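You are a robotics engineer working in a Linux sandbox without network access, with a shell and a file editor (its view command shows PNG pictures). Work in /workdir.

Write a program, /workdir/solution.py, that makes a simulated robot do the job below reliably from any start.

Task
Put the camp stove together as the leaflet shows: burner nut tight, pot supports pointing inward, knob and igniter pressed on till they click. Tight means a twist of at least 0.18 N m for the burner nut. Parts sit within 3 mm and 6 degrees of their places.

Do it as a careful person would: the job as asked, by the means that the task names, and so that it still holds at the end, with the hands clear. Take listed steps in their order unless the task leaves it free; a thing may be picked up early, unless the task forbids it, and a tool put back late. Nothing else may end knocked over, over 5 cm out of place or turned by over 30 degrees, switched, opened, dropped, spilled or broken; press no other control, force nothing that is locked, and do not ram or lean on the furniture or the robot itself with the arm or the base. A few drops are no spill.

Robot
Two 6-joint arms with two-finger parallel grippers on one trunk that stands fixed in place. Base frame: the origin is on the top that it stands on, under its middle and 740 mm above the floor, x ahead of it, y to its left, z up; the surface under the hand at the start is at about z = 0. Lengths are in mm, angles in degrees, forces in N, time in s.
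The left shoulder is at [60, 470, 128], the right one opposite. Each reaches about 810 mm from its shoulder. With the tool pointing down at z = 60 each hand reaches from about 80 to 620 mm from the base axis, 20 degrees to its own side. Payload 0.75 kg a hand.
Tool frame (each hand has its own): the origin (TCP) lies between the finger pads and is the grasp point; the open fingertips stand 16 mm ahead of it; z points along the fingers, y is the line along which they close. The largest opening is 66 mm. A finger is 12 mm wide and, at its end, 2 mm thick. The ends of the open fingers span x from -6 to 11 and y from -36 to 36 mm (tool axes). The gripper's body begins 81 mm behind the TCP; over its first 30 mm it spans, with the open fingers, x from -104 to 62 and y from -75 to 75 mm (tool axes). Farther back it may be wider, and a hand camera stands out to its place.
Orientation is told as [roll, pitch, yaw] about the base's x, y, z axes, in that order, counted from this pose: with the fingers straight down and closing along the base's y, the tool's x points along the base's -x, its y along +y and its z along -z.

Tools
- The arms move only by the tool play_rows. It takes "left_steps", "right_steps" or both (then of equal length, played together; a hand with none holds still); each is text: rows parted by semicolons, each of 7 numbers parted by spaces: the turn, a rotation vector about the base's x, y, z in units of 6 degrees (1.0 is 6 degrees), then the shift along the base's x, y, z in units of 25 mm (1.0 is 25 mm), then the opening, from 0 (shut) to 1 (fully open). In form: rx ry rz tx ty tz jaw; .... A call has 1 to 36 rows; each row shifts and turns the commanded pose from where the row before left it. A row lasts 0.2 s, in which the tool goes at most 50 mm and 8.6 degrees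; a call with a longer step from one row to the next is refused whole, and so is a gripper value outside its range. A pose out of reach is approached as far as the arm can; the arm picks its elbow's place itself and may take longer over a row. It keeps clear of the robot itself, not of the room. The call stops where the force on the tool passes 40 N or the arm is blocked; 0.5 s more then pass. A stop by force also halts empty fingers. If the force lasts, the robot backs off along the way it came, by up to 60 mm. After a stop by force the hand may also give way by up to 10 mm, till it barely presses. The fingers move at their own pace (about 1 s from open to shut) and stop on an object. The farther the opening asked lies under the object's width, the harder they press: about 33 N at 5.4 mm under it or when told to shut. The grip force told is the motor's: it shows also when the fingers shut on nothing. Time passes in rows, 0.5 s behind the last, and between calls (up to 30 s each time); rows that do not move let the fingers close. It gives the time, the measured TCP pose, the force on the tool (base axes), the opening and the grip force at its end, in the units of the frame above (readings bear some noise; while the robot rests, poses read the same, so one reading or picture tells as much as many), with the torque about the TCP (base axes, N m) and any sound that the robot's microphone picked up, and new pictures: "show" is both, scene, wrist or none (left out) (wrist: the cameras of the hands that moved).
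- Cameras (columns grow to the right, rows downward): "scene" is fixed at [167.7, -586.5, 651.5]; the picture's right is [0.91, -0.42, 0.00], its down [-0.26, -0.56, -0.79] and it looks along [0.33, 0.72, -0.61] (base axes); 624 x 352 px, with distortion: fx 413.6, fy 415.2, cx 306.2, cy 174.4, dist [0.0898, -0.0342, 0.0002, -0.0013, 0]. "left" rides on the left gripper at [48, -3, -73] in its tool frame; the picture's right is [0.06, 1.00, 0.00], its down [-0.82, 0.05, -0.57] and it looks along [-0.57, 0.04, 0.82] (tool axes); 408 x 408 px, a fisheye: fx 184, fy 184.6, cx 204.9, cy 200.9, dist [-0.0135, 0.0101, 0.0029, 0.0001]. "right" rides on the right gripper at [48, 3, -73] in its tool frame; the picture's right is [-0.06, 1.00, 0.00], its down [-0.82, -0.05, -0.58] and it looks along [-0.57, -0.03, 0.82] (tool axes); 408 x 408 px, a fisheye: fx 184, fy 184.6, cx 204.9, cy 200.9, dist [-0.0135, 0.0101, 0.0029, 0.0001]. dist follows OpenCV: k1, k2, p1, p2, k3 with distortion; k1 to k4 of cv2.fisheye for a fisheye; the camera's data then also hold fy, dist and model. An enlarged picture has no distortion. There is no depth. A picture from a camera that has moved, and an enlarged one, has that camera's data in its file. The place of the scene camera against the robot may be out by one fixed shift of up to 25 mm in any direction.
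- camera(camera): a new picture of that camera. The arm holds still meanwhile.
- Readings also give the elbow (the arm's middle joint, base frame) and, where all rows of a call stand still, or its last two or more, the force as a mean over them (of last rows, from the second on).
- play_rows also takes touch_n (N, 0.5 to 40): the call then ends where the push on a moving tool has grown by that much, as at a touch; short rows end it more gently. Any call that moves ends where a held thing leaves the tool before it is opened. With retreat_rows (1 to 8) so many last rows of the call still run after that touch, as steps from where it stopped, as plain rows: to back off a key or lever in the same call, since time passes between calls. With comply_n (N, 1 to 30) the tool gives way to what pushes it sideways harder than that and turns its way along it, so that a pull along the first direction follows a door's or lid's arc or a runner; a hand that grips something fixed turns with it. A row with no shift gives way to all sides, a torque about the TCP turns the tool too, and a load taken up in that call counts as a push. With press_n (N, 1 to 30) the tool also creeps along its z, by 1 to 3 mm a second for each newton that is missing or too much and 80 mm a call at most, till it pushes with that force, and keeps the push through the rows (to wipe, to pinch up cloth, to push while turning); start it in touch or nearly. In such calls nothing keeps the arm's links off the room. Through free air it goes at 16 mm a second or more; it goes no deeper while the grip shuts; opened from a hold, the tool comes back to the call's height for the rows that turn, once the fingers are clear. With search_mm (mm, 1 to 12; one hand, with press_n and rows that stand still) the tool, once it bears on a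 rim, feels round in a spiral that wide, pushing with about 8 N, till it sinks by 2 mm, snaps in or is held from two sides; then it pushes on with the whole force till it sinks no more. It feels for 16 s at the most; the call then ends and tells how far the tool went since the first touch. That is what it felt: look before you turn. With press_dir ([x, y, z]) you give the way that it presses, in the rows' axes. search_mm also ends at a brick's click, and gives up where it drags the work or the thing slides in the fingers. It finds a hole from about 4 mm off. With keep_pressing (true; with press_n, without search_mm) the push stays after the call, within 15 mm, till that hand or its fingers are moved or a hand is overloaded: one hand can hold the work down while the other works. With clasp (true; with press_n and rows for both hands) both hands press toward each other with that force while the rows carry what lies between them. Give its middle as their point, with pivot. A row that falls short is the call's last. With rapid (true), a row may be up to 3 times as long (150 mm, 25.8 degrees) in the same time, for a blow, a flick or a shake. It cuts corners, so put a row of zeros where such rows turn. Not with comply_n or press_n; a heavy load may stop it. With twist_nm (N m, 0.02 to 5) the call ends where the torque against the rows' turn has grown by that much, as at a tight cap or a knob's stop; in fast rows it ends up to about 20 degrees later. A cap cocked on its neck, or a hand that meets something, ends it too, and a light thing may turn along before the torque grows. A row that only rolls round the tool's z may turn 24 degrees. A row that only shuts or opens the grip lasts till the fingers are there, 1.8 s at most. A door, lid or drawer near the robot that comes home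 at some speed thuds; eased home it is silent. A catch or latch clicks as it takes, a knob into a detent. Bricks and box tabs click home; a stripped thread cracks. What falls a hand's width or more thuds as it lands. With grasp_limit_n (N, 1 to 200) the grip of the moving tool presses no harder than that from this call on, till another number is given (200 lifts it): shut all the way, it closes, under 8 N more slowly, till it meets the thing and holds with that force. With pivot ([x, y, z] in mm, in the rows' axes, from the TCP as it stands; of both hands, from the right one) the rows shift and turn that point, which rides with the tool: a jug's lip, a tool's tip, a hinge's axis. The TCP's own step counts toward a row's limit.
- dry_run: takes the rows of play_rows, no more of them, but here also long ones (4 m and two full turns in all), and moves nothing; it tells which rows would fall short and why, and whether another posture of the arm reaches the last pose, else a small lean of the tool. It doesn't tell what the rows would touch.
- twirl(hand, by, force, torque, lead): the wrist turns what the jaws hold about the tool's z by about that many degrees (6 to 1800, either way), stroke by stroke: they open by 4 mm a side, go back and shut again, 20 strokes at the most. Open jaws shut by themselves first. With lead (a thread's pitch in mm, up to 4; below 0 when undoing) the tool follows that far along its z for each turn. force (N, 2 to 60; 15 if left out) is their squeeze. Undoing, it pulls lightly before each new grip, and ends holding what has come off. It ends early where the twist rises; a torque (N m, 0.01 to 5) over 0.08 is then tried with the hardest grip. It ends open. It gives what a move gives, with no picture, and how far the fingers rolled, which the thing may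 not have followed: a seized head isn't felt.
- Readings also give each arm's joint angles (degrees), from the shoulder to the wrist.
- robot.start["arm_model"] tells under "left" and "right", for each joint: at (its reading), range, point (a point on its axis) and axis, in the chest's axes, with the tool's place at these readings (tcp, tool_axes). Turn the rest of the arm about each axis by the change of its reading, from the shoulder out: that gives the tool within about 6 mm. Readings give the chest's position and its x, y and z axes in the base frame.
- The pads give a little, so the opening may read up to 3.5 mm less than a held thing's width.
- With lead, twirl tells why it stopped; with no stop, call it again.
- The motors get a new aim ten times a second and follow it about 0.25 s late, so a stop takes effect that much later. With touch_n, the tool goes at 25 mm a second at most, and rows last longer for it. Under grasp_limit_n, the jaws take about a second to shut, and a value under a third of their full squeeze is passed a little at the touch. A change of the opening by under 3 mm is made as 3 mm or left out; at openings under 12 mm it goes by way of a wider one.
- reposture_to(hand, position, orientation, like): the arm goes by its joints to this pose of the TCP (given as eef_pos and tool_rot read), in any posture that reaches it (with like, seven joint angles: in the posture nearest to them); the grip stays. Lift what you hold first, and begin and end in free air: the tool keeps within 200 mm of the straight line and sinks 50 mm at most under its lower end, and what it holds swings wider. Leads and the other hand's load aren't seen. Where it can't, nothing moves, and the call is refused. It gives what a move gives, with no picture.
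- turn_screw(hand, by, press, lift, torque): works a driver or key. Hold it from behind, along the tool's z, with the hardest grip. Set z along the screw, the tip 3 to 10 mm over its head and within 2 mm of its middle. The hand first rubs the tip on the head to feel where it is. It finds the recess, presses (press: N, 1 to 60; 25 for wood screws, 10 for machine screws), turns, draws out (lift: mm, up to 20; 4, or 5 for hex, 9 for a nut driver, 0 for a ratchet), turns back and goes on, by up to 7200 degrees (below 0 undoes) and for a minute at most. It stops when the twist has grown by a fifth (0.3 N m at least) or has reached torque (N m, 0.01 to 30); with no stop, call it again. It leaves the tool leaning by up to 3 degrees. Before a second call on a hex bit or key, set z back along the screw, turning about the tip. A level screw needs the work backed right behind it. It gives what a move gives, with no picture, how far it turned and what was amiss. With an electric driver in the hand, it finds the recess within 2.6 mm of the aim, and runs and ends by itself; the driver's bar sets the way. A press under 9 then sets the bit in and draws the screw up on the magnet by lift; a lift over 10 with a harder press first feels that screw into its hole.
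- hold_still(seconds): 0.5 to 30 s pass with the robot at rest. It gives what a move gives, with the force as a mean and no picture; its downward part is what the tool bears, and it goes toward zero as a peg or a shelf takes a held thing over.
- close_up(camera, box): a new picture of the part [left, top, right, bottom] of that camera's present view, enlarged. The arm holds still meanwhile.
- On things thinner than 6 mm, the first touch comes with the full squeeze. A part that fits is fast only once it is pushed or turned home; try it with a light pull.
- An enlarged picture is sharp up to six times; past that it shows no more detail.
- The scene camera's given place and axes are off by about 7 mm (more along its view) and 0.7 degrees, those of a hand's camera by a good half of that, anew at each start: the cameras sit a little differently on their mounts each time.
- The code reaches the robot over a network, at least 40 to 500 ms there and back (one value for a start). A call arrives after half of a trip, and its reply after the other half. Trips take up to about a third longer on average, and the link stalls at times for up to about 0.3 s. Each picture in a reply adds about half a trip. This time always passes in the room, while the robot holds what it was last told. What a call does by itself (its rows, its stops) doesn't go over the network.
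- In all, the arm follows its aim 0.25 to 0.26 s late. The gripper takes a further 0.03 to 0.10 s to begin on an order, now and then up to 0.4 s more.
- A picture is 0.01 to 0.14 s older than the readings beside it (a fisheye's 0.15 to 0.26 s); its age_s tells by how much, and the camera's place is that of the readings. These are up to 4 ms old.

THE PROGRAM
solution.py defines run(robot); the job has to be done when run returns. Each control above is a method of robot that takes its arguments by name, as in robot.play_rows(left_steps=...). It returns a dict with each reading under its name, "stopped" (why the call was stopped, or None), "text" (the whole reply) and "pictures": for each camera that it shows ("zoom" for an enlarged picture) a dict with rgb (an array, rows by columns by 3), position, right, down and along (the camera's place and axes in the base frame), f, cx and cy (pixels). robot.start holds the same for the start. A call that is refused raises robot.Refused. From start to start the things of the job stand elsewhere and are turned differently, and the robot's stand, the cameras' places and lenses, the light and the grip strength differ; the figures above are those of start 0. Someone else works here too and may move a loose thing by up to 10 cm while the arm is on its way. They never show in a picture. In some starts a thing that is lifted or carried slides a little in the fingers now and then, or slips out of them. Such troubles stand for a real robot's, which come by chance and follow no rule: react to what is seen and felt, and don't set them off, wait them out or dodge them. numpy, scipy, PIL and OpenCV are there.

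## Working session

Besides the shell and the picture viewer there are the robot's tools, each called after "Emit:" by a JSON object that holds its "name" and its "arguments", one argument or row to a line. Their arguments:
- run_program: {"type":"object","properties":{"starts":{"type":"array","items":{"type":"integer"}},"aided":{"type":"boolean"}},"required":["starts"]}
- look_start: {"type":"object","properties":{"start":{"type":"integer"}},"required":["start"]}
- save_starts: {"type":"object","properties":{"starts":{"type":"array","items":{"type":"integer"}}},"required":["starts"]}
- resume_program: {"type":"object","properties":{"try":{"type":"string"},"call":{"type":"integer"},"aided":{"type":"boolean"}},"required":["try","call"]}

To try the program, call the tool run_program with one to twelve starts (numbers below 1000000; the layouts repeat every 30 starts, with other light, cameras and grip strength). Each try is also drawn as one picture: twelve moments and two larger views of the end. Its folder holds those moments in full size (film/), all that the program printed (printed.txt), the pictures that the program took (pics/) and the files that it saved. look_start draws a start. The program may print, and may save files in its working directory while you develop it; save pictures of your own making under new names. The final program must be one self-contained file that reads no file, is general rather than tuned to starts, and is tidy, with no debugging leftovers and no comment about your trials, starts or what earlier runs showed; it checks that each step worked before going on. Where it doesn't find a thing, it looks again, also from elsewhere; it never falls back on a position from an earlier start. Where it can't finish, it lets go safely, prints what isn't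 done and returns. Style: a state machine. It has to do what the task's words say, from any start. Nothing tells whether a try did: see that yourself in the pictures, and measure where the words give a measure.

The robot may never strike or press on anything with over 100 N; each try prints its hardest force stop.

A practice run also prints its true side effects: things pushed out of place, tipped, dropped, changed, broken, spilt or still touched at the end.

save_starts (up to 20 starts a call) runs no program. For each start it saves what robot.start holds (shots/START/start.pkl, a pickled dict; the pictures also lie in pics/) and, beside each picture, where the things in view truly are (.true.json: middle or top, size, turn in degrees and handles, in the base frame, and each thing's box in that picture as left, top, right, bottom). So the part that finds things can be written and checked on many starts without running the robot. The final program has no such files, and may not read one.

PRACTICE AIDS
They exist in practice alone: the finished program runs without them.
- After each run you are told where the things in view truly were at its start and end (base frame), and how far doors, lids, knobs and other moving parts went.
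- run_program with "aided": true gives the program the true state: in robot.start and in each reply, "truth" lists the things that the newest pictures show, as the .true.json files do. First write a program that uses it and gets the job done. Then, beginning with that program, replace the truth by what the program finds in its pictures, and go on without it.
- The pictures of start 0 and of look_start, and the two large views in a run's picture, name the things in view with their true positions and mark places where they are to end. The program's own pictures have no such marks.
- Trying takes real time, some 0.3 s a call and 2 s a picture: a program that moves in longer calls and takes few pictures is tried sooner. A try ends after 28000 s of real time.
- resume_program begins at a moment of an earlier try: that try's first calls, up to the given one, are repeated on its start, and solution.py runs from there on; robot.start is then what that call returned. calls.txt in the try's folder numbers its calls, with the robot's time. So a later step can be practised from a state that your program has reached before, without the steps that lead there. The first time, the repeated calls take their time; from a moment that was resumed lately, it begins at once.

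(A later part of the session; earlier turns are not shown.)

```bash
cd /workdir && cat src/50_scene.py
```

```text
# ------------------------------------------------------- what stands where

GOOD_SHARE = 0.5    # of a thing's edges must be found for it to count as seen


@dataclass(eq=False)
class Piece:
    """A thing of the job, and what is known about it."""
    shape: object
    seats: list = ()
    carrier: object = None      # the arm or piece that it rides on; None on the table
    place: np.ndarray = None    # its pose on the carrier
    lost: bool = True
    seat: Seat = None           # the seat that it has been put on
    firm: bool = False          # it needs no more pressing or screwing
    home: bool = False          # and it has been seen to sit right

    @property
    def pose(self):
        return self.place if self.carrier is None else self.carrier.pose @ self.place

    @property
    def solids(self):
        return [solid.moved(self.pose) for solid in self.shape.solids]

    @property
    def loose(self):
        return self.carrier is None and isinstance(self.shape, Turned)

    @property
    def clearance(self):
        """How far above its seat it is."""
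        return origin(self.place)[2] - origin(self.seat.pose)[2]

    def ride(self, carrier, pose):
        self.carrier, self.place = carrier, pose if carrier is None else inverse(carrier.pose) @ pose
        self.lost = False

    def slide_to(self, seen):
        """Takes over the place and yaw at which it was seen; it stays level and at its height."""
        pose = self.pose
        turn = to_vector(seen @ inverse(pose))[2]
        self.ride(self.carrier, shift(*(origin(seen) - origin(pose))[:2]) @ turned_about(origin(pose), (0, 0, turn), pose))

    def put_on(self, stove, seat, height=0.0):
        self.ride(stove, stove.pose @ seat.pose @ shift(z=height))
        self.seat = seat

    def lose(self):
        """It is not where it was thought to be."""
        self.carrier, self.place = None, self.pose
        self.lost, self.seat, self.firm, self.home = True, None, False, False


class Scene:
    """The things on the table, and the ways to find them in pictures."""

    def __init__(self):
        self.stove, self.block, self.leaflet = Piece(STOVE), Piece(BLOCK), Piece(LEAFLET)
        self.parts = [Piece(shape, seats) for shape, seats in STEPS]
        self.nut, self.igniter = (self.alike(shape)[0] for shape in (NUT, IGNITER))
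        self.supports = self.alike(SUPPORT)
        for support, slot in zip(self.supports, BLOCK.slots):
            support.carrier, support.place, support.lost = self.block, slot, False

    def alike(self, shape):
        return [part for part in self.parts if part.shape is shape]

    def riders(self, carrier):
        return [part for part in self.parts if part.carrier is carrier]

    def known(self, but=()):
        return [piece for piece in [self.stove, self.block, self.leaflet] + self.parts
                if not piece.lost and piece not in but and not (piece.carrier is self.block and self.block.lost)]

    def solids(self, but=()):
        return ROBOT + [solid for piece in self.known(but) for solid in piece.solids]

    def free_seats(self, part):
        taken = [other.seat for other in self.parts]
        return [seat for seat in part.seats if seat not in taken]

    def due(self):
        """The part of the first step that is not done; of like parts, one that is in hand or on its seat."""
        waiting = [part for part in self.parts if not part.home]
        alike = [part for part in waiting if part.shape is waiting[0].shape]
        return min(alike, key=lambda part: (not isinstance(part.carrier, Arm), part.seat is None, part.lost), default=None)

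    def missing(self):
        return [piece for piece in [self.stove, self.block] + self.parts if piece.lost]

    def blockers(self, piece):
        """What may hide a piece, apart from itself."""
        return [solid for solid in self.solids(but=[piece]) if solid.distance(origin(piece.pose)) < 200]

    # Finding a thing near where it is expected

    def _match(self, arm, piece, expected, reach, **doubts):
        view = arm.look_at(carry(expected, piece.shape.landmarks), reach + 3)
        match = view.match_resting(piece.shape, expected, self.blockers(piece), reach, **doubts)
        if match.share < GOOD_SHARE:
            (self.block if piece.carrier is self.block else piece).lose()
            raise Trouble(f"the {piece.shape.name} is not where it was")
        return match.pose

    def locate(self, arm, piece, reach, swivel, carrier_too=True):
        """Looks at a piece and gives its pose as this arm sees it."""
        if piece.seat:
            return self.locate_on(arm, piece, self.locate(arm, self.stove, reach, swivel) if carrier_too else self.stove.pose)
        upright_round = isinstance(piece.shape, Turned) and not piece.shape.lying
        pose = self._match(arm, piece, piece.pose, reach, swivel=0 if upright_round else swivel,
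                           sag=2.0 if piece is self.stove else 0.5)
        if piece.carrier is self.block:
            self.block.slide_to(pose @ inverse(piece.place))
        else:
            piece.slide_to(pose)
        return pose

    def locate_on(self, arm, part, stove):
        """Looks at a part on its seat, given the stove's pose as this arm sees it."""
        pose = self._match(arm, part, stove @ part.place, 2.5, sag=2.0, rise=8)
        part.put_on(self.stove, part.seat, origin(inverse(stove @ part.seat.pose) @ pose)[2])
        return pose

    def see_in_hand(self, arm, part, reach):
        """Looks how a held part sits in the fingers, which close along its y axis."""
        view = arm.look_at(carry(part.pose, part.shape.landmarks), reach + 4)
        for slide, turns in ((reach, [0]), (12, range(-24, 25, 8))):
            match = view.match(view.tool @ part.place, part.shape.edges, (slide, 1.5, slide),
                               (1, 3 + max(turns), 1, slide, 1.5, slide), [(0, turn, 0) for turn in turns], [])
            if match.share > GOOD_SHARE:
                part.place = inverse(view.tool) @ match.pose
                return
        raise Trouble(f"the {part.shape.name} is not made out in the fingers")

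    # Seeking in a wide picture; each find is confirmed in an enlarged one

    def seek(self, view, piece):
        if piece is self.stove:
            self._seek_stove(view)
        elif piece is self.block:
            self._seek_block(view)
        elif isinstance(piece.shape, Turned):
            self._seek_part(view, piece)

    def _seek_stove(self, view):
        score, pose = view.seek(Colour.GREEN, STOVE.top, footprint(STOVE.solids[:2], 10), 140, range(0, 360, 10))
        if score > 0.72:
            self.stove.place = pose
            close = view.arm.look_at(carry(pose, STOVE.landmarks), 15)
            match = close.match_resting(STOVE, pose, self.blockers(self.stove), 18, swivel=9, sag=4, rise=18)
            if match.share > GOOD_SHARE:
                self.stove.slide_to(match.pose)

    def _seek_block(self, view):
        supports = self.riders(self.block)
        tops = [box((-31, -3.5, 60), (11, 3.5, 80)).moved(support.place) for support in supports]
        first = self.block.place is None
        yaws = np.arange(0, 180, 5) if first else bearing(self.block.place[:3, 0]) + np.arange(-45, 46, 5)
        score, pose = view.seek(Colour.GREY, 79.5, footprint(tops, 76), 70, yaws, self.solids())
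        if score < 0.3:
            return
        if first:
            spots = [edge_arc(BLOCK.hole, radius, 12)[:, :3] for radius in (3, 8)]
            pose = min(pose, pose @ about_z(180), key=lambda side: view.colours_at(side, np.vstack(spots)).sum(1).min())
        slot = min((support.place for support in supports), key=lambda place: view.eye_in(pose @ place)[1] ** 2)
        close = view.arm.look_at(carry(pose @ slot, SUPPORT.landmarks), 14)
        match = close.match_resting(SUPPORT, pose @ slot, [BLOCK.solids[0].moved(pose)], 8, swivel=6, sag=1.5, rise=8)
        if match.share > GOOD_SHARE:
            self.block.place = pose
            self.block.slide_to(match.pose @ inverse(slot))

    def _seek_part(self, view, part):
        shape = part.shape
        height = shape.radius + 2 if shape.lying else shape.height - 1
        outline = footprint([solid.moved(shape.rest) for solid in shape.solids], height)
        known = self.solids()
        score, place = view.seek(shape.colour, height, outline, 30, range(0, 360, 30) if shape.lying else (0,), known)
        if score < 0.42:
            return
        close = view.arm.look_at(carry(place @ shape.rest, shape.landmarks), 14)
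        alike = [other for other in self.parts if other.carrier is None and isinstance(other.shape, Turned)
                 and other.shape.colour == shape.colour and abs(other.shape.radius - shape.radius) < 2]
        guesses = [place @ about_z(yaw) @ shape.rest for yaw in (range(0, 360, 45) if shape.lying else (0,))]
        fits = []
        for other in alike:
            for guess in guesses:
                match = close.match_resting(other.shape, guess, known, 12, swivel=12 * shape.lying, sag=1.0)
                fits.append((match.share * close.paint_share(other.shape, match.pose, known), match, other, guess))
        worth, match, other, guess = max(fits, key=lambda fit: fit[0])
        if worth > 0.35 and match.share > GOOD_SHARE:
            news = other.lost
            other.place = guess
            other.slide_to(match.pose)
            if part.lost and news:
                self._seek_part(view, part)

    def find_leaflet(self, views):
        """Finds the leaflet's stand by where the table is covered in all of these wide pictures."""
        cells = map_cells(np.arange(380, 750, CELL), np.arange(-560, 560, CELL), 0.0)
        labels = np.array([view.labels_at(cells) for view in views])
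        table = (labels == Colour.WOOD).any(0).astype(np.float32)
        covered = (labels != Colour.HIDDEN).any(0) - table
        front = footprint([box((0, -210, -9), (90, 210, 9))], 0)
        score, pose = best_place(cells, covered - table, table, front, 230, range(-20, 21, 2))
        if score > 0.5:
            self.leaflet.ride(None, pose)
```

```bash
cd /workdir && cat src/60_planner.py
```

```text
# ---------------------------------------------------------------- planning

TRAVEL_HEIGHT = 120.0   # hands and their loads pass over all but the leaflet at this height
WIND = 150.0            # the wrist turns the nut from minus this angle to this angle
DETOUR = 4.0            # what it costs to put a part down elsewhere first
DRAGGING = 2.5          # what it costs to drag the stove
HOPELESS = 25.0         # what a step counts that no hand can do


@dataclass(frozen=True)
class Stance:
    """How a hand stands at a thing."""
    arm: Arm
    grip: Grip
    spin: np.ndarray        # of the grip about the thing's axis
    tool: np.ndarray
    cost: float
    in_way: Piece = None    # a loose part that has to go first


@dataclass(frozen=True)
class Move:
    """A piece is taken in one stance and brought to another, at a seat or on the table.

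    Without a second stance, it is on its seat already and is to be screwed or pressed home.
    """
    piece: Piece
    take: Stance
    put: Stance
    seat: Seat = None

    @property
    def cost(self):
        return self.take.grip.cost + self.take.cost + self.put.cost


def cheapest(options):
    return min(filter(None, options), key=lambda option: option.cost, default=None)


def effort(arm, tools, rise):
    """What it costs an arm to stand at each of these poses and to rise from there; infinite if it cannot."""
    raised = shift(z=rise) @ tools
    joints, slack = arm.joints_for(tools), np.minimum(arm.slack(tools), arm.slack(raised))
    steady = np.abs(arm.joints_for(raised) - joints).max(-1) < 45
    cost = (np.clip(1 - slack / 12, 0, 1) + (joints[..., 3] / 90) ** 2 + 0.4 * (joints[..., 5] / 170) ** 2
            + 8 * np.abs(tools[..., 2, 1]))
    return np.where((slack > 0) & steady, cost, np.inf)


def room(tools, width, solids):
    """The room between the solids and the hand at each pose; 1 is ample, and at 0 they touch."""
    points, radii = hand_balls(width)
    places = points @ tools[:, :3, :3].transpose(0, 2, 1) + tools[:, None, :3, 3]
    gaps = np.min([solid.distance(places) for solid in solids], axis=0) - radii
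    return (gaps / np.minimum(2 + 0.6 * (TIP_Z - points[:, 2]), 14)).min(-1)


def pinch(rooms):
    return np.where(rooms > 0.3, 3 * np.clip(1 - rooms, 0, 1) ** 2, np.inf)


def rise_at(piece, seat=None):
    """How far the hand must be able to go straight up from a piece."""
    return max(piece.shape.bite, seat.entry if seat else 0) + 12


class Planner:
    """Chooses hands, grips, places and ways."""

    def __init__(self, scene, arms):
        self.scene, self.arms = scene, arms
        self.failures = []      # the stances in which something went wrong

    # Stances

    def _crowding(self, piece, tools):
        """What the hand's surroundings cost at each pose, and the loose part that is in its way there."""
        width, middle = opening_for(piece.shape), origin(tools[0])
        others = [other for other in self.scene.known(but=[piece]) if not isinstance(other.carrier, Arm)]
        fixed = ROBOT + [solid for other in others if not other.loose for solid in other.solids]
        costs = pinch(room(tools, width, [TABLE] + [solid for solid in fixed if solid.distance(middle) < 260]))
        in_way = np.full(len(tools), None)
        for other in others:
            if other.loose and length(origin(other.pose) - middle) < 220:
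                extra = pinch(room(tools, width, other.solids))
                in_way[np.isinf(extra)] = other
                costs += np.minimum(extra, DETOUR + 2)
        return costs, in_way

    def _shunning(self, arm, tools):
        """What each pose costs for being like one in which something went wrong."""
        costs = np.zeros(len(tools))
        for failure in self.failures:
            if failure.arm is arm:
                near = length(tools[:, :3, 3] - origin(failure.tool)) < 30
                costs += 0.7 * near * np.clip(1 - angle_between(tools, failure.tool) / 50, 0, 1)
        return costs

    def stance(self, arm, piece, grip, pose, seat=None):
        """The arm's best stance with this grip on a piece at this pose, or None."""
        tools = pose @ piece.shape.spins @ inverse(grip.held)
        costs = effort(arm, tools, rise_at(piece, seat)) + self._shunning(arm, tools)
        usable = np.flatnonzero(costs < 8)
        if not len(usable):
            return None
        crowding, in_way = self._crowding(piece, tools[usable])
        costs = costs[usable] + crowding
        best = costs.argmin()
        if np.isinf(costs[best]):
            return None
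        return Stance(arm, grip, piece.shape.spins[usable[best]], tools[usable[best]], costs[best], in_way[best])

    def stances(self, piece, pose, seat=None, steepest=180):
        """The best stance of each free arm with each grip that is tilted by no more than steepest."""
        stances = [self.stance(arm, piece, grip, pose, seat) for arm in self.arms for grip in piece.shape.grips
                   if abs(grip.tilt) <= steepest and not self.scene.riders(arm)]
        return list(filter(None, stances))

    def twister(self, arm, nut):
        """The stance in which the arm turns the nut, with the wrist wound back, or None."""
        tools = nut.pose @ ANY_SPIN @ inverse(TWIST_GRIP.held)
        crowding, _ = self._crowding(nut, tools)
        cost = effort(arm, tools, rise_at(nut)).min() + crowding.max()
        if np.isinf(cost):
            return None
        best = np.abs(arm.joints_for(tools)[:, 5] + WIND).argmin()
        return Stance(arm, TWIST_GRIP, ANY_SPIN[best], tools[best], cost + self._shunning(arm, tools)[best])

    def finisher(self, part):
        """The stance from which a part on its seat is best screwed or pressed home, or None."""
        if part.shape is NUT:
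            return cheapest(self.twister(arm, part) for arm in self.arms)
        return cheapest(replace(stance, cost=stance.cost + stance.grip.cost + abs(stance.grip.tilt) / 20)
                        for stance in self.stances(part, part.pose, steepest=30))

    # Moves

    def _takes(self, part):
        """The stances in which a part can be taken; for a held part, the one that it is in."""
        if isinstance(part.carrier, Arm):
            tilt = np.degrees(np.arccos(-part.place[2, 2]))
            return [Stance(part.carrier, Grip(part.place, tilt, 0.0), np.eye(4), part.carrier.pose, 0.0)]
        return self.stances(part, part.pose)

    def _moves(self, piece, takes, pose, seat=None):
        for take in takes:
            put = self.stance(take.arm, piece, take.grip, pose, seat)
            if put:
                yield Move(piece, take, put, seat)

    def delivery(self, parts):
        """The best move that brings one of these like parts to a free seat, or None."""
        moves = []
        for part in parts:
            takes = [take for take in self._takes(part) if abs(take.grip.tilt) < 52]
            for seat in self.scene.free_seats(part):
                moves += self._moves(part, takes, self.scene.stove.pose @ seat.pose, seat)
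        return cheapest(moves)

    def _spots(self, part, keep_clear):
        """Free places on the table, each with what its narrowness and distance cost."""
        cells = map_cells(np.arange(130, 470, 20), np.arange(-380, 390, 20), 8.0).reshape(-1, 3)
        solids = self.scene.solids(but=[part]) + keep_clear
        gaps = np.min([solid.distance(cells) for solid in solids], axis=0) - part.shape.radius
        farthest = np.max([length(cells - arm.shoulder) for arm in self.arms], axis=0)
        costs = np.clip(70 - gaps, 0, None) / 25 + np.clip(farthest - 540, 0, None) / 100
        spots = []
        for index in np.argsort(costs):
            if gaps[index] > 25 and len(spots) < 24 and all(length(cells[index] - other) > 45 for other, _ in spots):
                spots.append((cells[index], costs[index]))
        return spots

    def relay(self, part, keep_clear=(), limit=np.inf):
        """The best move that puts a part down at a free place, counting its way on to its seat.

        Gives None unless both together cost less than the limit.
        """
        takes = sorted((take for take in self._takes(part) if not take.in_way), key=lambda take: take.cost)
        seat = part.seats[0]
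        puts = self.stances(replace(part, carrier=None), self.scene.stove.pose @ seat.pose, seat, steepest=45)
        best, least = None, limit
        for cell, cost in self._spots(part, list(keep_clear)):
            for yaw in range(0, 360, 30) if part.shape.lying else (0,):
                pose = standing(*cell[:2], yaw) @ part.shape.rest
                onward = cheapest(self._moves(part, puts, pose))
                total = cost + (onward.cost if onward else HOPELESS)
                if total < least:
                    move = cheapest(move for move in self._moves(part, takes, pose) if not move.put.in_way)
                    if move and total + move.cost < least:
                        best, least = move, total + move.cost
        return best

    # The stove's place

    def _burden(self, part, seat, places):
        """What a step would cost by reach alone, with the stove at each of these places."""
        def put(arm, grip):
            tools = (places @ seat.pose)[:, None] @ part.shape.spins[::2] @ inverse(grip.held)
            return effort(arm, tools, rise_at(part, seat)).min(1)

        puts = {(arm, grip): grip.cost + put(arm, grip)
                for arm in self.arms for grip in part.shape.grips if abs(grip.tilt) <= 45}
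        anyhow = np.min(list(puts.values()), axis=0)
        ways = [anyhow + (HOPELESS if part.shape is SUPPORT else DETOUR)]
        if part.lost or part.seat or isinstance(part.carrier, Arm):
            ways.append(anyhow)
        else:
            ways += [take.cost + puts[take.arm, take.grip] for take in self.stances(part, part.pose, steepest=45)]
        cost = np.min(ways, axis=0)
        if seat.perch:
            finishing = [TWIST_GRIP] if part.shape is NUT else [grip for grip in part.shape.grips if 0 <= grip.tilt <= 20]
            cost += np.min([grip.cost + put(arm, grip) for arm in self.arms for grip in finishing], axis=0)
        return np.minimum(cost, HOPELESS + length(places[:, :2, 3] - (250, 0)) / 50)

    def _cramping(self, place):
        """What the igniter's slanted way in would cost with the stove at this place and built up."""
        if self.scene.igniter.seat:
            return 0.0
        future = Scene()
        future.block, future.leaflet = self.scene.block, self.scene.leaflet
        future.stove.ride(None, place)
        for part in future.parts[:future.parts.index(future.igniter) + 1]:
            part.put_on(future.stove, future.free_seats(part)[0])
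        planner, igniter = Planner(future, self.arms), future.igniter
        best = cheapest(planner.stance(arm, igniter, grip, igniter.pose, igniter.seat)
                        for arm in self.arms for grip in IGNITER.grips if -50 < grip.tilt < -35)
        return best.cost if best else HOPELESS

    def _burdens(self, places):
        """What the remaining steps would cost at each place: those before the nut, and the others."""
        early, late = np.zeros((2, len(places)))
        sockets = iter(self.scene.free_seats(self.scene.supports[0]))
        for part in self.scene.parts:
            if not part.firm:
                seat = part.seat or (next(sockets) if part.shape is SUPPORT else part.seats[0])
                total = early if self.scene.parts.index(part) < self.scene.parts.index(self.scene.nut) else late
                total += self._burden(part, seat, places)
        return early, late

    def _in_path(self, place):
        """The pieces that the stove would meet on its straight way to a place."""
        start = self.scene.stove.pose
        way = np.linspace(0, 1, 16)[:, None, None] * (origin(place) - origin(start))
        points = carry(start, STOVE.landmarks * (1, 1, 0.3)) + way

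        def met(solids):
            gaps = np.min([solid.distance(points) for solid in solids], axis=(0, 2))
            return gaps.min() < min(18, gaps[0] - 2)

        others = [other for other in self.scene.known(but=[self.scene.stove]) if other.carrier is None]
        return [other for other in others if met(other.solids)] + [None] * bool(met(ROBOT))

    def drag(self):
        """The move that drags the stove to a better place, or clears its way there; None if it is best left."""
        stove, nut = self.scene.stove, self.scene.nut
        ways = map_cells(np.arange(160, 430, 15), np.arange(-190, 120, 15), 0.0).reshape(-1, 3) - origin(stove.pose)
        ways = np.vstack([np.zeros(3), ways[length(ways) > 25]])
        places = np.array([shift(*way) @ stove.pose for way in ways])
        early, late = self._burdens(places)
        # While earlier steps are due, a second drag can still mend the later ones.
        cap = late.min() + DRAGGING + 3.5 if early.any() else np.inf
        bounds = early + np.minimum(late, cap) + length(ways) / 150

        def burden(index):
            return early[index] + min(late[index] + self._cramping(places[index]), cap) + length(ways[index]) / 150

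        best, least = None, burden(0) - DRAGGING
        handle = nut if nut.carrier is stove else stove
        takes = [take for take in self.stances(handle, handle.pose) if not take.in_way] if bounds.min() < least else []
        for index in np.argsort(bounds):
            if bounds[index] >= least:
                break
            met = self._in_path(places[index])
            if bounds[index] + DETOUR * len(met) >= least or not all(other and other.loose for other in met):
                continue
            move = cheapest(self._dragged(handle, take, ways[index]) for take in takes)
            cost = burden(index) + DETOUR * len(met) + move.cost / 2 if move else np.inf
            if cost < least:
                best, least = (move, met, ways[index]), cost
        if best is None:
            return None
        move, met, way = best
        swept = [solid.moved(shift(*share * way)) for solid in stove.solids[:2] for share in np.linspace(0, 1, 6)]
        return self.relay(met[0], swept) if met else move

    @staticmethod
    def _dragged(handle, take, way):
        """The move in which the hand keeps its orientation all along this way, or None."""
        tools = np.array([shift(*share * way) @ take.tool for share in np.linspace(0, 1, 5)])
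        cost = effort(take.arm, tools, rise_at(handle)).max()
        if np.isfinite(cost) and np.abs(np.diff(take.arm.joints_for(tools), axis=0)).max() < 45:
            return Move(handle, take, replace(take, tool=tools[-1], cost=cost))
        return None

    def next_move(self, part):
        """What to do next so that this part, or one like it, gets home."""
        held = isinstance(part.carrier, Arm)
        move = None if held else self.drag()
        if move:
            return move
        if part.seat:
            stance = self.finisher(part)
            move = stance and Move(part, stance, None, part.seat)
        else:
            move = self.delivery([part] if held else [other for other in self.scene.alike(part.shape)
                                                      if not other.seat and not other.lost])
            if part.shape is not SUPPORT and (move is None or move.cost > DETOUR + 2):
                move = self.relay(part, limit=move.cost - DETOUR - 1 if move else np.inf if held else HOPELESS) or move
        if move is None:
            raise Trouble(f"no hand can bring the {part.shape.name} home")
        crowded = [stance for stance in (move.take, move.put) if stance and stance.in_way]
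        return self.clearing(crowded[0]) if crowded else move

    def clearing(self, stance):
        """The move that takes away the loose part that is in a stance's way."""
        move = self.relay(stance.in_way, [cylinder(110, 0, 50, *origin(stance.tool)[:2])])
        if move is None:
            raise Trouble(f"the {stance.in_way.shape.name} is in the way")
        return move

    # Ways

    def _lowest(self, arm, tools):
        """The height of the lowest point of the hand and its load at each pose."""
        points = [hand_balls(OPENING)[0]] + [carry(part.place, part.shape.landmarks) for part in self.scene.riders(arm)]
        return (tools[..., 2, :3] @ np.vstack(points).T).min(-1) + tools[..., 2, 3]

    def ascent(self, arm, pose):
        """From a pose to the height for travel: straight up while the arm reaches, then leaning outward."""
        ups = [shift(z=z) @ pose for z in np.linspace(max(0, TRAVEL_HEIGHT - self._lowest(arm, pose)), 0, 12)]
        axis = about_z(arm.azimuth(origin(pose)))[:3, 1]
        leaning = [turned_about(origin(ups[0]), -angle * axis, ups[0]) for angle in range(0, 60, 4)]

        def reached(other):
            return arm.slack(other) > 0 and np.abs(arm.joints_for(other) - arm.joints_for(pose)).max() < 100

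        straight = next(filter(reached, ups), pose)
        return [pose, straight, next(filter(reached, leaning), straight)]

    def route(self, arm, goal):
        """Joint angles that take the hand up, across and down to a pose."""
        def lines(poses):
            return [joints for a, b in pairwise(poses) if not np.allclose(a, b, atol=0.01) for joints in arm.line(a, b, 22)]

        def tucked(pose):
            return standing(*arm.shoulder[:2], arm.azimuth(origin(pose))) @ shift(300, 0, 250) @ pointing_down(0)

        up, down = self.ascent(arm, arm.pose), self.ascent(arm, goal)[::-1]
        start, end = up[-1], down[0]
        tall = ROBOT + ([] if self.scene.leaflet.lost else self.scene.leaflet.solids)
        ways = []
        for stops in ([], [tucked(start)], [tucked(end)], [tucked(start), tucked(end)]):
            across = [joints for a, b in pairwise([start] + stops + [end]) for joints in arm.swing(a, b)]
            tools = np.array([start] + [arm.pose_at(joints) for joints in across])
            ease = np.minimum(room(tools, OPENING, tall), (self._lowest(arm, tools) - TRAVEL_HEIGHT + 28) / 14)
            ways.append((min(ease.min() / max(min(1.0, 0.8 * ease[0], 0.8 * ease[-1]), 0.1), 1.0), across))
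        return lines(up) + max(ways, key=lambda way: way[0])[1] + lines(down)
```

```bash
cd /workdir && cat src/70_job.py
```

```text
# ----------------------------------------------------------------- the job

TIGHT = 0.29            # N m: the twist that is asked for, and a margin for the wrist's friction
MOST_ATTEMPTS = 16      # plans for one step
MOST_ROUNDS = 5         # searches of the whole table for one thing
MOST_STROKES = 14       # of the wrist on the nut

# Places for looking over the table: x, y toward the arm's own side, and tilt.
LOOKOUTS = [(230, 110, -10), (340, 110, 0), (400, 110, 20), (400, 320, 20), (340, 320, 0), (230, 320, -10)]
# How they are varied from one round to the next: x, y, z and yaw.
ROUNDS = [(0, 0, 250, 0), (-50, -70, 215, 0), (-20, 70, 230, -35), (-60, 0, 280, 35), (0, -40, 190, -20)]
# Views of the stove that show an arm's errors: how much nearer, how far round, z, yaw and tilt.
CALIBRATION_VIEWS = [(110, 0, 230, 0, 0), (0, 0, 170, 0, 0), (130, 0, 150, 0, 20),
                     (0, -3, 150, 110, 0), (0, 3, 150, -110, 0)]


class State(Enum):
    PREPARE = auto()
    PLAN = auto()
    SURVEY = auto()
    CALIBRATE = auto()
    GRIP = auto()
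    LIFT = auto()
    INSERT = auto()
    SET_DOWN = auto()
    DRAG = auto()
    TIGHTEN = auto()
    REWIND = auto()
    PRESS = auto()
    CHECK = auto()
    RECOVER = auto()
    FINISH = auto()
    DONE = auto()


class Job:
    """The state machine. Each state is a method of its name that gives the next state or raises Trouble."""

    def __init__(self, robot):
        self.link = Link(robot)
        self.arms = [Arm(self.link, side) for side in ("left", "right")]
        self.scene = Scene()
        self.planner = Planner(self.scene, self.arms)
        self.arm = self.arms[0]     # the one at work; the other one is parked
        self.prepared = self.calibrated = self.inspected = False
        self.move = None
        self.work = None            # the state that follows the grip
        self.attempts = self.rounds = self.strokes = self.pulls = 0

    def run(self):
        state = State.PREPARE
        while state is not State.DONE:
            try:
                state = getattr(self, state.name.lower())()
            except Trouble as trouble:
                print(f"{state.name.lower()}: {trouble}")
                state = {State.RECOVER: State.PLAN, State.FINISH: State.DONE}.get(state, State.RECOVER)
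        undone = [part.shape.name for part in self.scene.parts if not part.home]
        print(f"Not done: {', '.join(undone)}." if undone else "The stove is put together.")

    # What several states share

    def park(self, arm, ahead=0):
        point = np.array([280 + ahead, 430 * arm.sign, 230])
        arm.follow(self.planner.route(arm, shift(*point) @ pointing_down(arm.azimuth(point))), rest=3)

    def travel(self, arm, pose):
        if arm is not self.arm:
            self.park(self.arm)
            self.arm = arm
        arm.follow(self.planner.route(arm, pose), rest=3)

    def hover(self, arm, pose):
        """Goes to the height for travel over a pose."""
        self.travel(arm, self.planner.ascent(arm, pose)[-1])

    def holds(self, piece):
        return max(piece.shape.width - 4.5, 2.0) < self.arm.width < piece.shape.width + 2

    def let_go(self, piece):
        self.arm.relax()
        self.arm.set_jaw(opening_for(piece.shape))
        self.hover(self.arm, self.arm.pose)

    @staticmethod
    def vantage(arm, point, nearer, aside, height, yaw, tilt):
        """A pose for looking at a point of the table, well short of where the leaflet may stand."""
        distance = min(length((point - arm.shoulder)[:2]), 490) - nearer
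        pose = (standing(*arm.shoulder[:2], arm.azimuth(point) + aside) @ shift(max(distance, 190), 0, height)
                @ pointing_down(yaw, tilt))
        pose[0, 3] = min(pose[0, 3], 400)
        return pose

    def lookouts(self, wanted):
        """Arms and their poses for a search: first where the wanted things were last, then all over the table."""
        for piece in wanted:
            if piece.place is not None:
                point = origin(piece.pose)
                arm = min(self.arms, key=lambda arm: length(point - arm.shoulder) + 120 * (arm is not self.arm))
                yield arm, self.vantage(arm, point, *CALIBRATION_VIEWS[0])
        dx, dy, z, yaw = ROUNDS[self.rounds % len(ROUNDS)]
        for arm in sorted(self.arms, key=lambda arm: arm is not self.arm):
            for x, y, tilt in LOOKOUTS:
                yield arm, shift(x + dx, (y + dy) * arm.sign, z) @ pointing_down(yaw * arm.sign, tilt)

    # The states

    def prepare(self):
        """Parks the arms and finds out where their cameras sit."""
        for arm in self.arms:
            arm.jaw = OPENING
            self.park(arm, ahead=(0, 70, -70)[self.attempts % 3])
        for arm in self.arms:
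            arm.find_fingers()
        self.prepared = True
        return State.PLAN

    def plan(self):
        """Decides what comes next."""
        scene = self.scene
        self.move = None
        self.attempts += 1
        if self.attempts > MOST_ATTEMPTS or self.rounds >= MOST_ROUNDS:
            return State.FINISH
        if not self.prepared:
            return State.PREPARE
        if not self.calibrated:
            return State.SURVEY if scene.stove.lost else State.CALIBRATE
        if scene.due() is None and not self.inspected:
            self.inspected = True
            for part in scene.parts[scene.parts.index(scene.nut):-1]:
                part.home = False
        part = scene.due()
        if part is None:
            return State.FINISH
        needed = [scene.stove, part] + [scene.block] * (part.carrier is scene.block)
        if any(piece in needed or self.rounds < 2 for piece in scene.missing()):
            return State.SURVEY
        if part.firm:
            return State.CHECK
        self.move = self.planner.next_move(part)
        if self.move.put is None:
            self.work = State.TIGHTEN if part is scene.nut else State.PRESS
        elif self.move.piece is scene.stove or self.move.piece.seat:
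            self.work = State.DRAG
        else:
            self.work = State.LIFT
        self.strokes = self.pulls = 0
        return State.LIFT if isinstance(self.move.piece.carrier, Arm) else State.GRIP

    def survey(self):
        """Looks over the table for what is missing; before the calibration, for the stove alone."""
        scene = self.scene

        def wanted():
            return [piece for piece in scene.missing() if self.calibrated or piece is scene.stove]

        views = []
        for arm, pose in self.lookouts(wanted()):
            if arm.slack(pose) > 0:
                self.travel(arm, pose)
                views.append(arm.look())
                for piece in wanted():
                    if piece.lost:
                        scene.seek(views[-1], piece)
            if not wanted() and not (self.calibrated and scene.leaflet.lost):
                break
        if self.calibrated and scene.leaflet.lost:
            scene.find_leaflet(views)
        self.rounds = self.rounds + 1 if wanted() else 0
        return State.PLAN

    def calibrate(self):
        """Shows each camera the stove from several sides, to learn where its arm truly is."""
        stove = self.scene.stove
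        calibration = Calibration(self.arms, stove.pose)
        for arm in self.arms:
            for index, numbers in enumerate(CALIBRATION_VIEWS):
                self.travel(arm, self.vantage(arm, origin(stove.pose), *numbers))
                if index == 0:
                    self.scene.seek(arm.look(), stove)
                view = arm.look_at(carry(stove.pose, STOVE.landmarks), 16)
                match = view.match_resting(STOVE, stove.pose, [], 18, swivel=4, sag=4, rise=16)
                if match.share < GOOD_SHARE or calibration.add(view, match) > 8:
                    stove.lose()
                    raise Trouble("the stove is not where it was")
                stove.ride(None, standing(*calibration.place))
        self.calibrated = True
        return State.PLAN

    def grip(self):
        """Takes hold of the move's piece, looking at it from above and again from close by."""
        piece, stance = self.move.piece, self.move.take
        arm, hold = stance.arm, stance.spin @ inverse(stance.grip.held)
        arm.jaw = OPENING
        self.hover(arm, stance.tool)
        pose = self.scene.locate(arm, piece, 14, swivel=8)
        arm.jaw = opening_for(piece.shape)
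        self.travel(arm, shift(z=piece.shape.bite + 9) @ pose @ hold)
        pose = self.scene.locate(arm, piece, 4, swivel=3)
        arm.glide(pose @ hold, step=5, rest=2)
        self.shut_on(piece, pose @ hold)
        if self.work is State.LIFT:
            held = inverse(arm.pose) @ pose @ stance.spin
            held[1, 3] -= carry(held, origin(inverse(stance.grip.held) @ FINGERTIPS))[1]
            piece.ride(arm, arm.pose @ held)
        return self.work

    def shut_on(self, piece, tool):
        self.arm.settle(tool, across=0.9)
        self.arm.set_jaw(0)
        if not self.holds(piece):
            raise Trouble(f"the fingers did not shut on the {piece.shape.name}")

    def lift(self):
        """Lifts the part and sees how it sits in the fingers."""
        arm, part = self.move.take.arm, self.move.piece
        if arm is self.arm and origin(part.pose)[2] < 40:
            arm.glide(shift(z=part.shape.bite + 8) @ arm.pose, step=4, rest=0)
        self.hover(arm, arm.pose)
        self.scene.see_in_hand(arm, part, 5)
        return State.INSERT if self.move.seat else State.SET_DOWN

    def insert(self):
        """Lines the part up over its seat and lowers it in."""
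        arm, part, seat, scene = self.arm, self.move.piece, self.move.seat, self.scene

        def target(stove):
            return stove @ seat.pose @ self.move.put.spin

        def tool(stove, height):
            return target(stove) @ shift(z=seat.entry + height) @ inverse(part.place)

        self.hover(arm, tool(scene.stove.pose, 4))
        stove = scene.locate(arm, scene.stove, 12, swivel=6)
        self.travel(arm, tool(stove, 10))
        for _ in range(3):
            stove = scene.locate(arm, scene.stove, 4, swivel=0)
            scene.see_in_hand(arm, part, 3)
            miss = origin(inverse(target(stove)) @ part.pose)
            if length(miss[:2]) < 0.7 and miss[2] < seat.entry + 7:
                break
            arm.settle(tool(stove, 4), part.place, across=0.5, height=2.5)
        snaps = self.link.snaps
        self.lower_in(part, target(stove), seat)
        part.put_on(scene.stove, seat, seat.perch)
        part.firm = not seat.perch or self.link.snaps > snaps
        if not part.firm and part is not scene.nut and abs(self.move.take.grip.tilt) <= 30:
            return State.PRESS
        self.let_go(part)
        return State.PLAN

    def lower_in(self, part, target, seat):
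        """Lowers a held part from over a seat's mouth; where it catches, the hand feels for the way in."""
        arm = self.arm

        def tool(height):
            return target @ shift(z=height) @ inverse(part.place)

        def height():
            if not self.holds(part):
                raise Trouble(f"the {part.shape.name} slipped out")
            return origin(inverse(target) @ part.pose)[2]

        arm.glide(tool(max(seat.entry - 8, seat.perch - 1)), step=2.5, rest=2, touching=True)
        if height() > max(seat.entry - 3, seat.perch + 2):
            arm.relax()
            arm.feel_in(8, 2.5)
        if seat.perch + 2 < height() < seat.entry - 3:
            arm.follow(arm.line(tool(height()), tool(seat.perch - 1), 5), rest=2, touching=True)
        for force in (3, 8):
            if height() < seat.entry - 1.5:
                arm.press(tool(max(seat.perch - 1, height() - 3)), part.place, force)
            if height() < seat.perch + 2:
                return
        raise Trouble(f"the {part.shape.name} did not go in")

    def set_down(self):
        """Puts the part down on a free place of the table."""
        arm, part = self.arm, self.move.piece
        target = self.move.put.tool @ self.move.take.grip.held
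        tool = target @ inverse(part.place)
        self.travel(arm, shift(z=14) @ tool)
        arm.glide(shift(z=-2) @ tool, step=3, rest=2, touching=True)
        arm.press(shift(z=-2) @ tool, part.place, 2)
        part.ride(None, target @ inverse(self.move.put.spin))
        self.let_go(part)
        return State.PLAN

    def drag(self):
        """Slides the stove over the table, holding it by its post or nut."""
        arm, stove = self.arm, self.scene.stove
        start, way = arm.pose, origin(self.move.put.tool) - origin(self.move.take.tool)
        path = arm.line(start, shift(*way) @ start, 8)
        arm.follow([joints + arm.strain(joints, FINGERTIPS, 4 * unit(way)) for joints in path], rest=3, touching=True)
        stove.slide_to(shift(*origin(arm.pose) - origin(start)) @ stove.pose)
        self.let_go(self.move.piece)
        self.scene.locate(arm, stove, 10, swivel=27)
        return State.PLAN

    def tighten(self):
        """One stroke of the wrist on the nut. The hand bears down so that the stove does not turn along."""
        arm, nut = self.arm, self.scene.nut
        nearly_down = nut.clearance < 2.0
        arm.press(arm.pose, FINGERTIPS, 12 if nearly_down else 5)
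        if arm.roll(WIND, 7 if nearly_down else 18, twist_nm=0.08)["stopped"] and arm.joints[5] < WIND - 15:
            arm.press(arm.pose, FINGERTIPS, min(14 + 4 * self.pulls, 22))
            self.pulls += 1
            farthest = min(arm.joints[5] + 30, WIND + 12)
            while arm.twist < TIGHT and arm.aim[5] < farthest:
                arm.roll(arm.aim[5] + np.clip((TIGHT - arm.twist) / 0.02, 2, 5))
            nut.firm = arm.twist >= TIGHT
        self.strokes += 1
        if not nut.firm and self.strokes < MOST_STROKES:
            return State.REWIND
        self.let_go(nut)
        self.scene.locate(arm, self.scene.stove, 6, swivel=27)
        return State.PLAN

    def rewind(self):
        """Opens, turns the wrist back and takes the nut anew."""
        arm, nut = self.arm, self.scene.nut
        arm.relax()
        arm.set_jaw(opening_for(NUT))
        arm.roll(-WIND, 22)
        self.scene.locate(arm, self.scene.stove, 4, swivel=27 if self.pulls else 9)
        centre = origin(self.scene.locate(arm, nut, 3, swivel=0, carrier_too=False))
        self.shut_on(nut, standing(*centre[:2], bearing(-arm.pose[:3, 0]), centre[2]) @ inverse(TWIST_GRIP.held))
        return State.TIGHTEN

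    def press(self):
        """Pushes a part home on its seat, harder and harder till it clicks if it is one that does."""
        arm, part = self.arm, self.move.piece
        start, snaps = arm.pose, self.link.snaps
        for force in (8, 14, 19, 24, 28, 31) if part.seat.perch else (6, 10):
            sunk = origin(arm.pose)[2] - origin(start)[2]
            if arm.press(shift(z=sunk - 1) @ start, FINGERTIPS, force)["stopped"] or self.link.snaps > snaps:
                break
        part.firm = not part.seat.perch or self.link.snaps > snaps
        if not part.firm:
            raise Trouble(f"the {part.shape.name} did not click")
        self.let_go(part)
        return State.PLAN

    def check(self):
        """Looks whether the part that is due sits as it should."""
        part = self.scene.due()
        stance = min(self.planner.stances(part, part.pose, steepest=40), default=None,
                     key=lambda stance: stance.cost + stance.grip.cost + 2 * (stance.arm is not self.arm))
        if stance is None:
            raise Trouble(f"no camera gets near the {part.shape.name}")
        stance.arm.jaw = OPENING
        self.hover(stance.arm, stance.tool)
        stove = self.scene.locate(stance.arm, self.scene.stove, 8, swivel=6)
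        miss = inverse(stove @ part.seat.pose) @ self.scene.locate_on(stance.arm, part, stove)
        if length(origin(miss)[:2]) > 2.5 or origin(miss)[2] > 2.2 or lean(miss) > 5:
            part.firm = False
            raise Trouble(f"the {part.shape.name} does not sit right")
        part.home = True
        self.attempts = 0
        return State.PLAN

    def recover(self):
        """Finds out what the hand still holds, frees it and takes it up."""
        arm, move, scene = self.arm, self.move, self.scene
        if move:
            self.planner.failures += [move.put if move.piece.carrier is arm else move.take]
        for part in scene.riders(arm):
            if not self.holds(part):
                over = move and move.seat and length(origin(inverse(scene.stove.pose @ move.seat.pose) @ part.pose)[:2]) < 6
                part.put_on(scene.stove, move.seat, move.seat.perch) if over else part.lose()
        arm.relax()
        if not scene.riders(arm) and arm.jaw == 0:
            arm.set_jaw(opening_for(move.piece.shape) if move else OPENING)
        self.hover(arm, arm.pose)
        return State.PLAN

    def finish(self):
        """Puts down what is still held and takes the hands clear."""
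        for arm in self.arms:
            for part in self.scene.riders(arm):
                self.hover(arm, arm.pose)
                self.move = self.planner.relay(part) if part.shape is not SUPPORT else None
                if self.move:
                    self.set_down()
        self.park(self.arm)
        return State.DONE


def run(robot):
    Job(robot).run()
```

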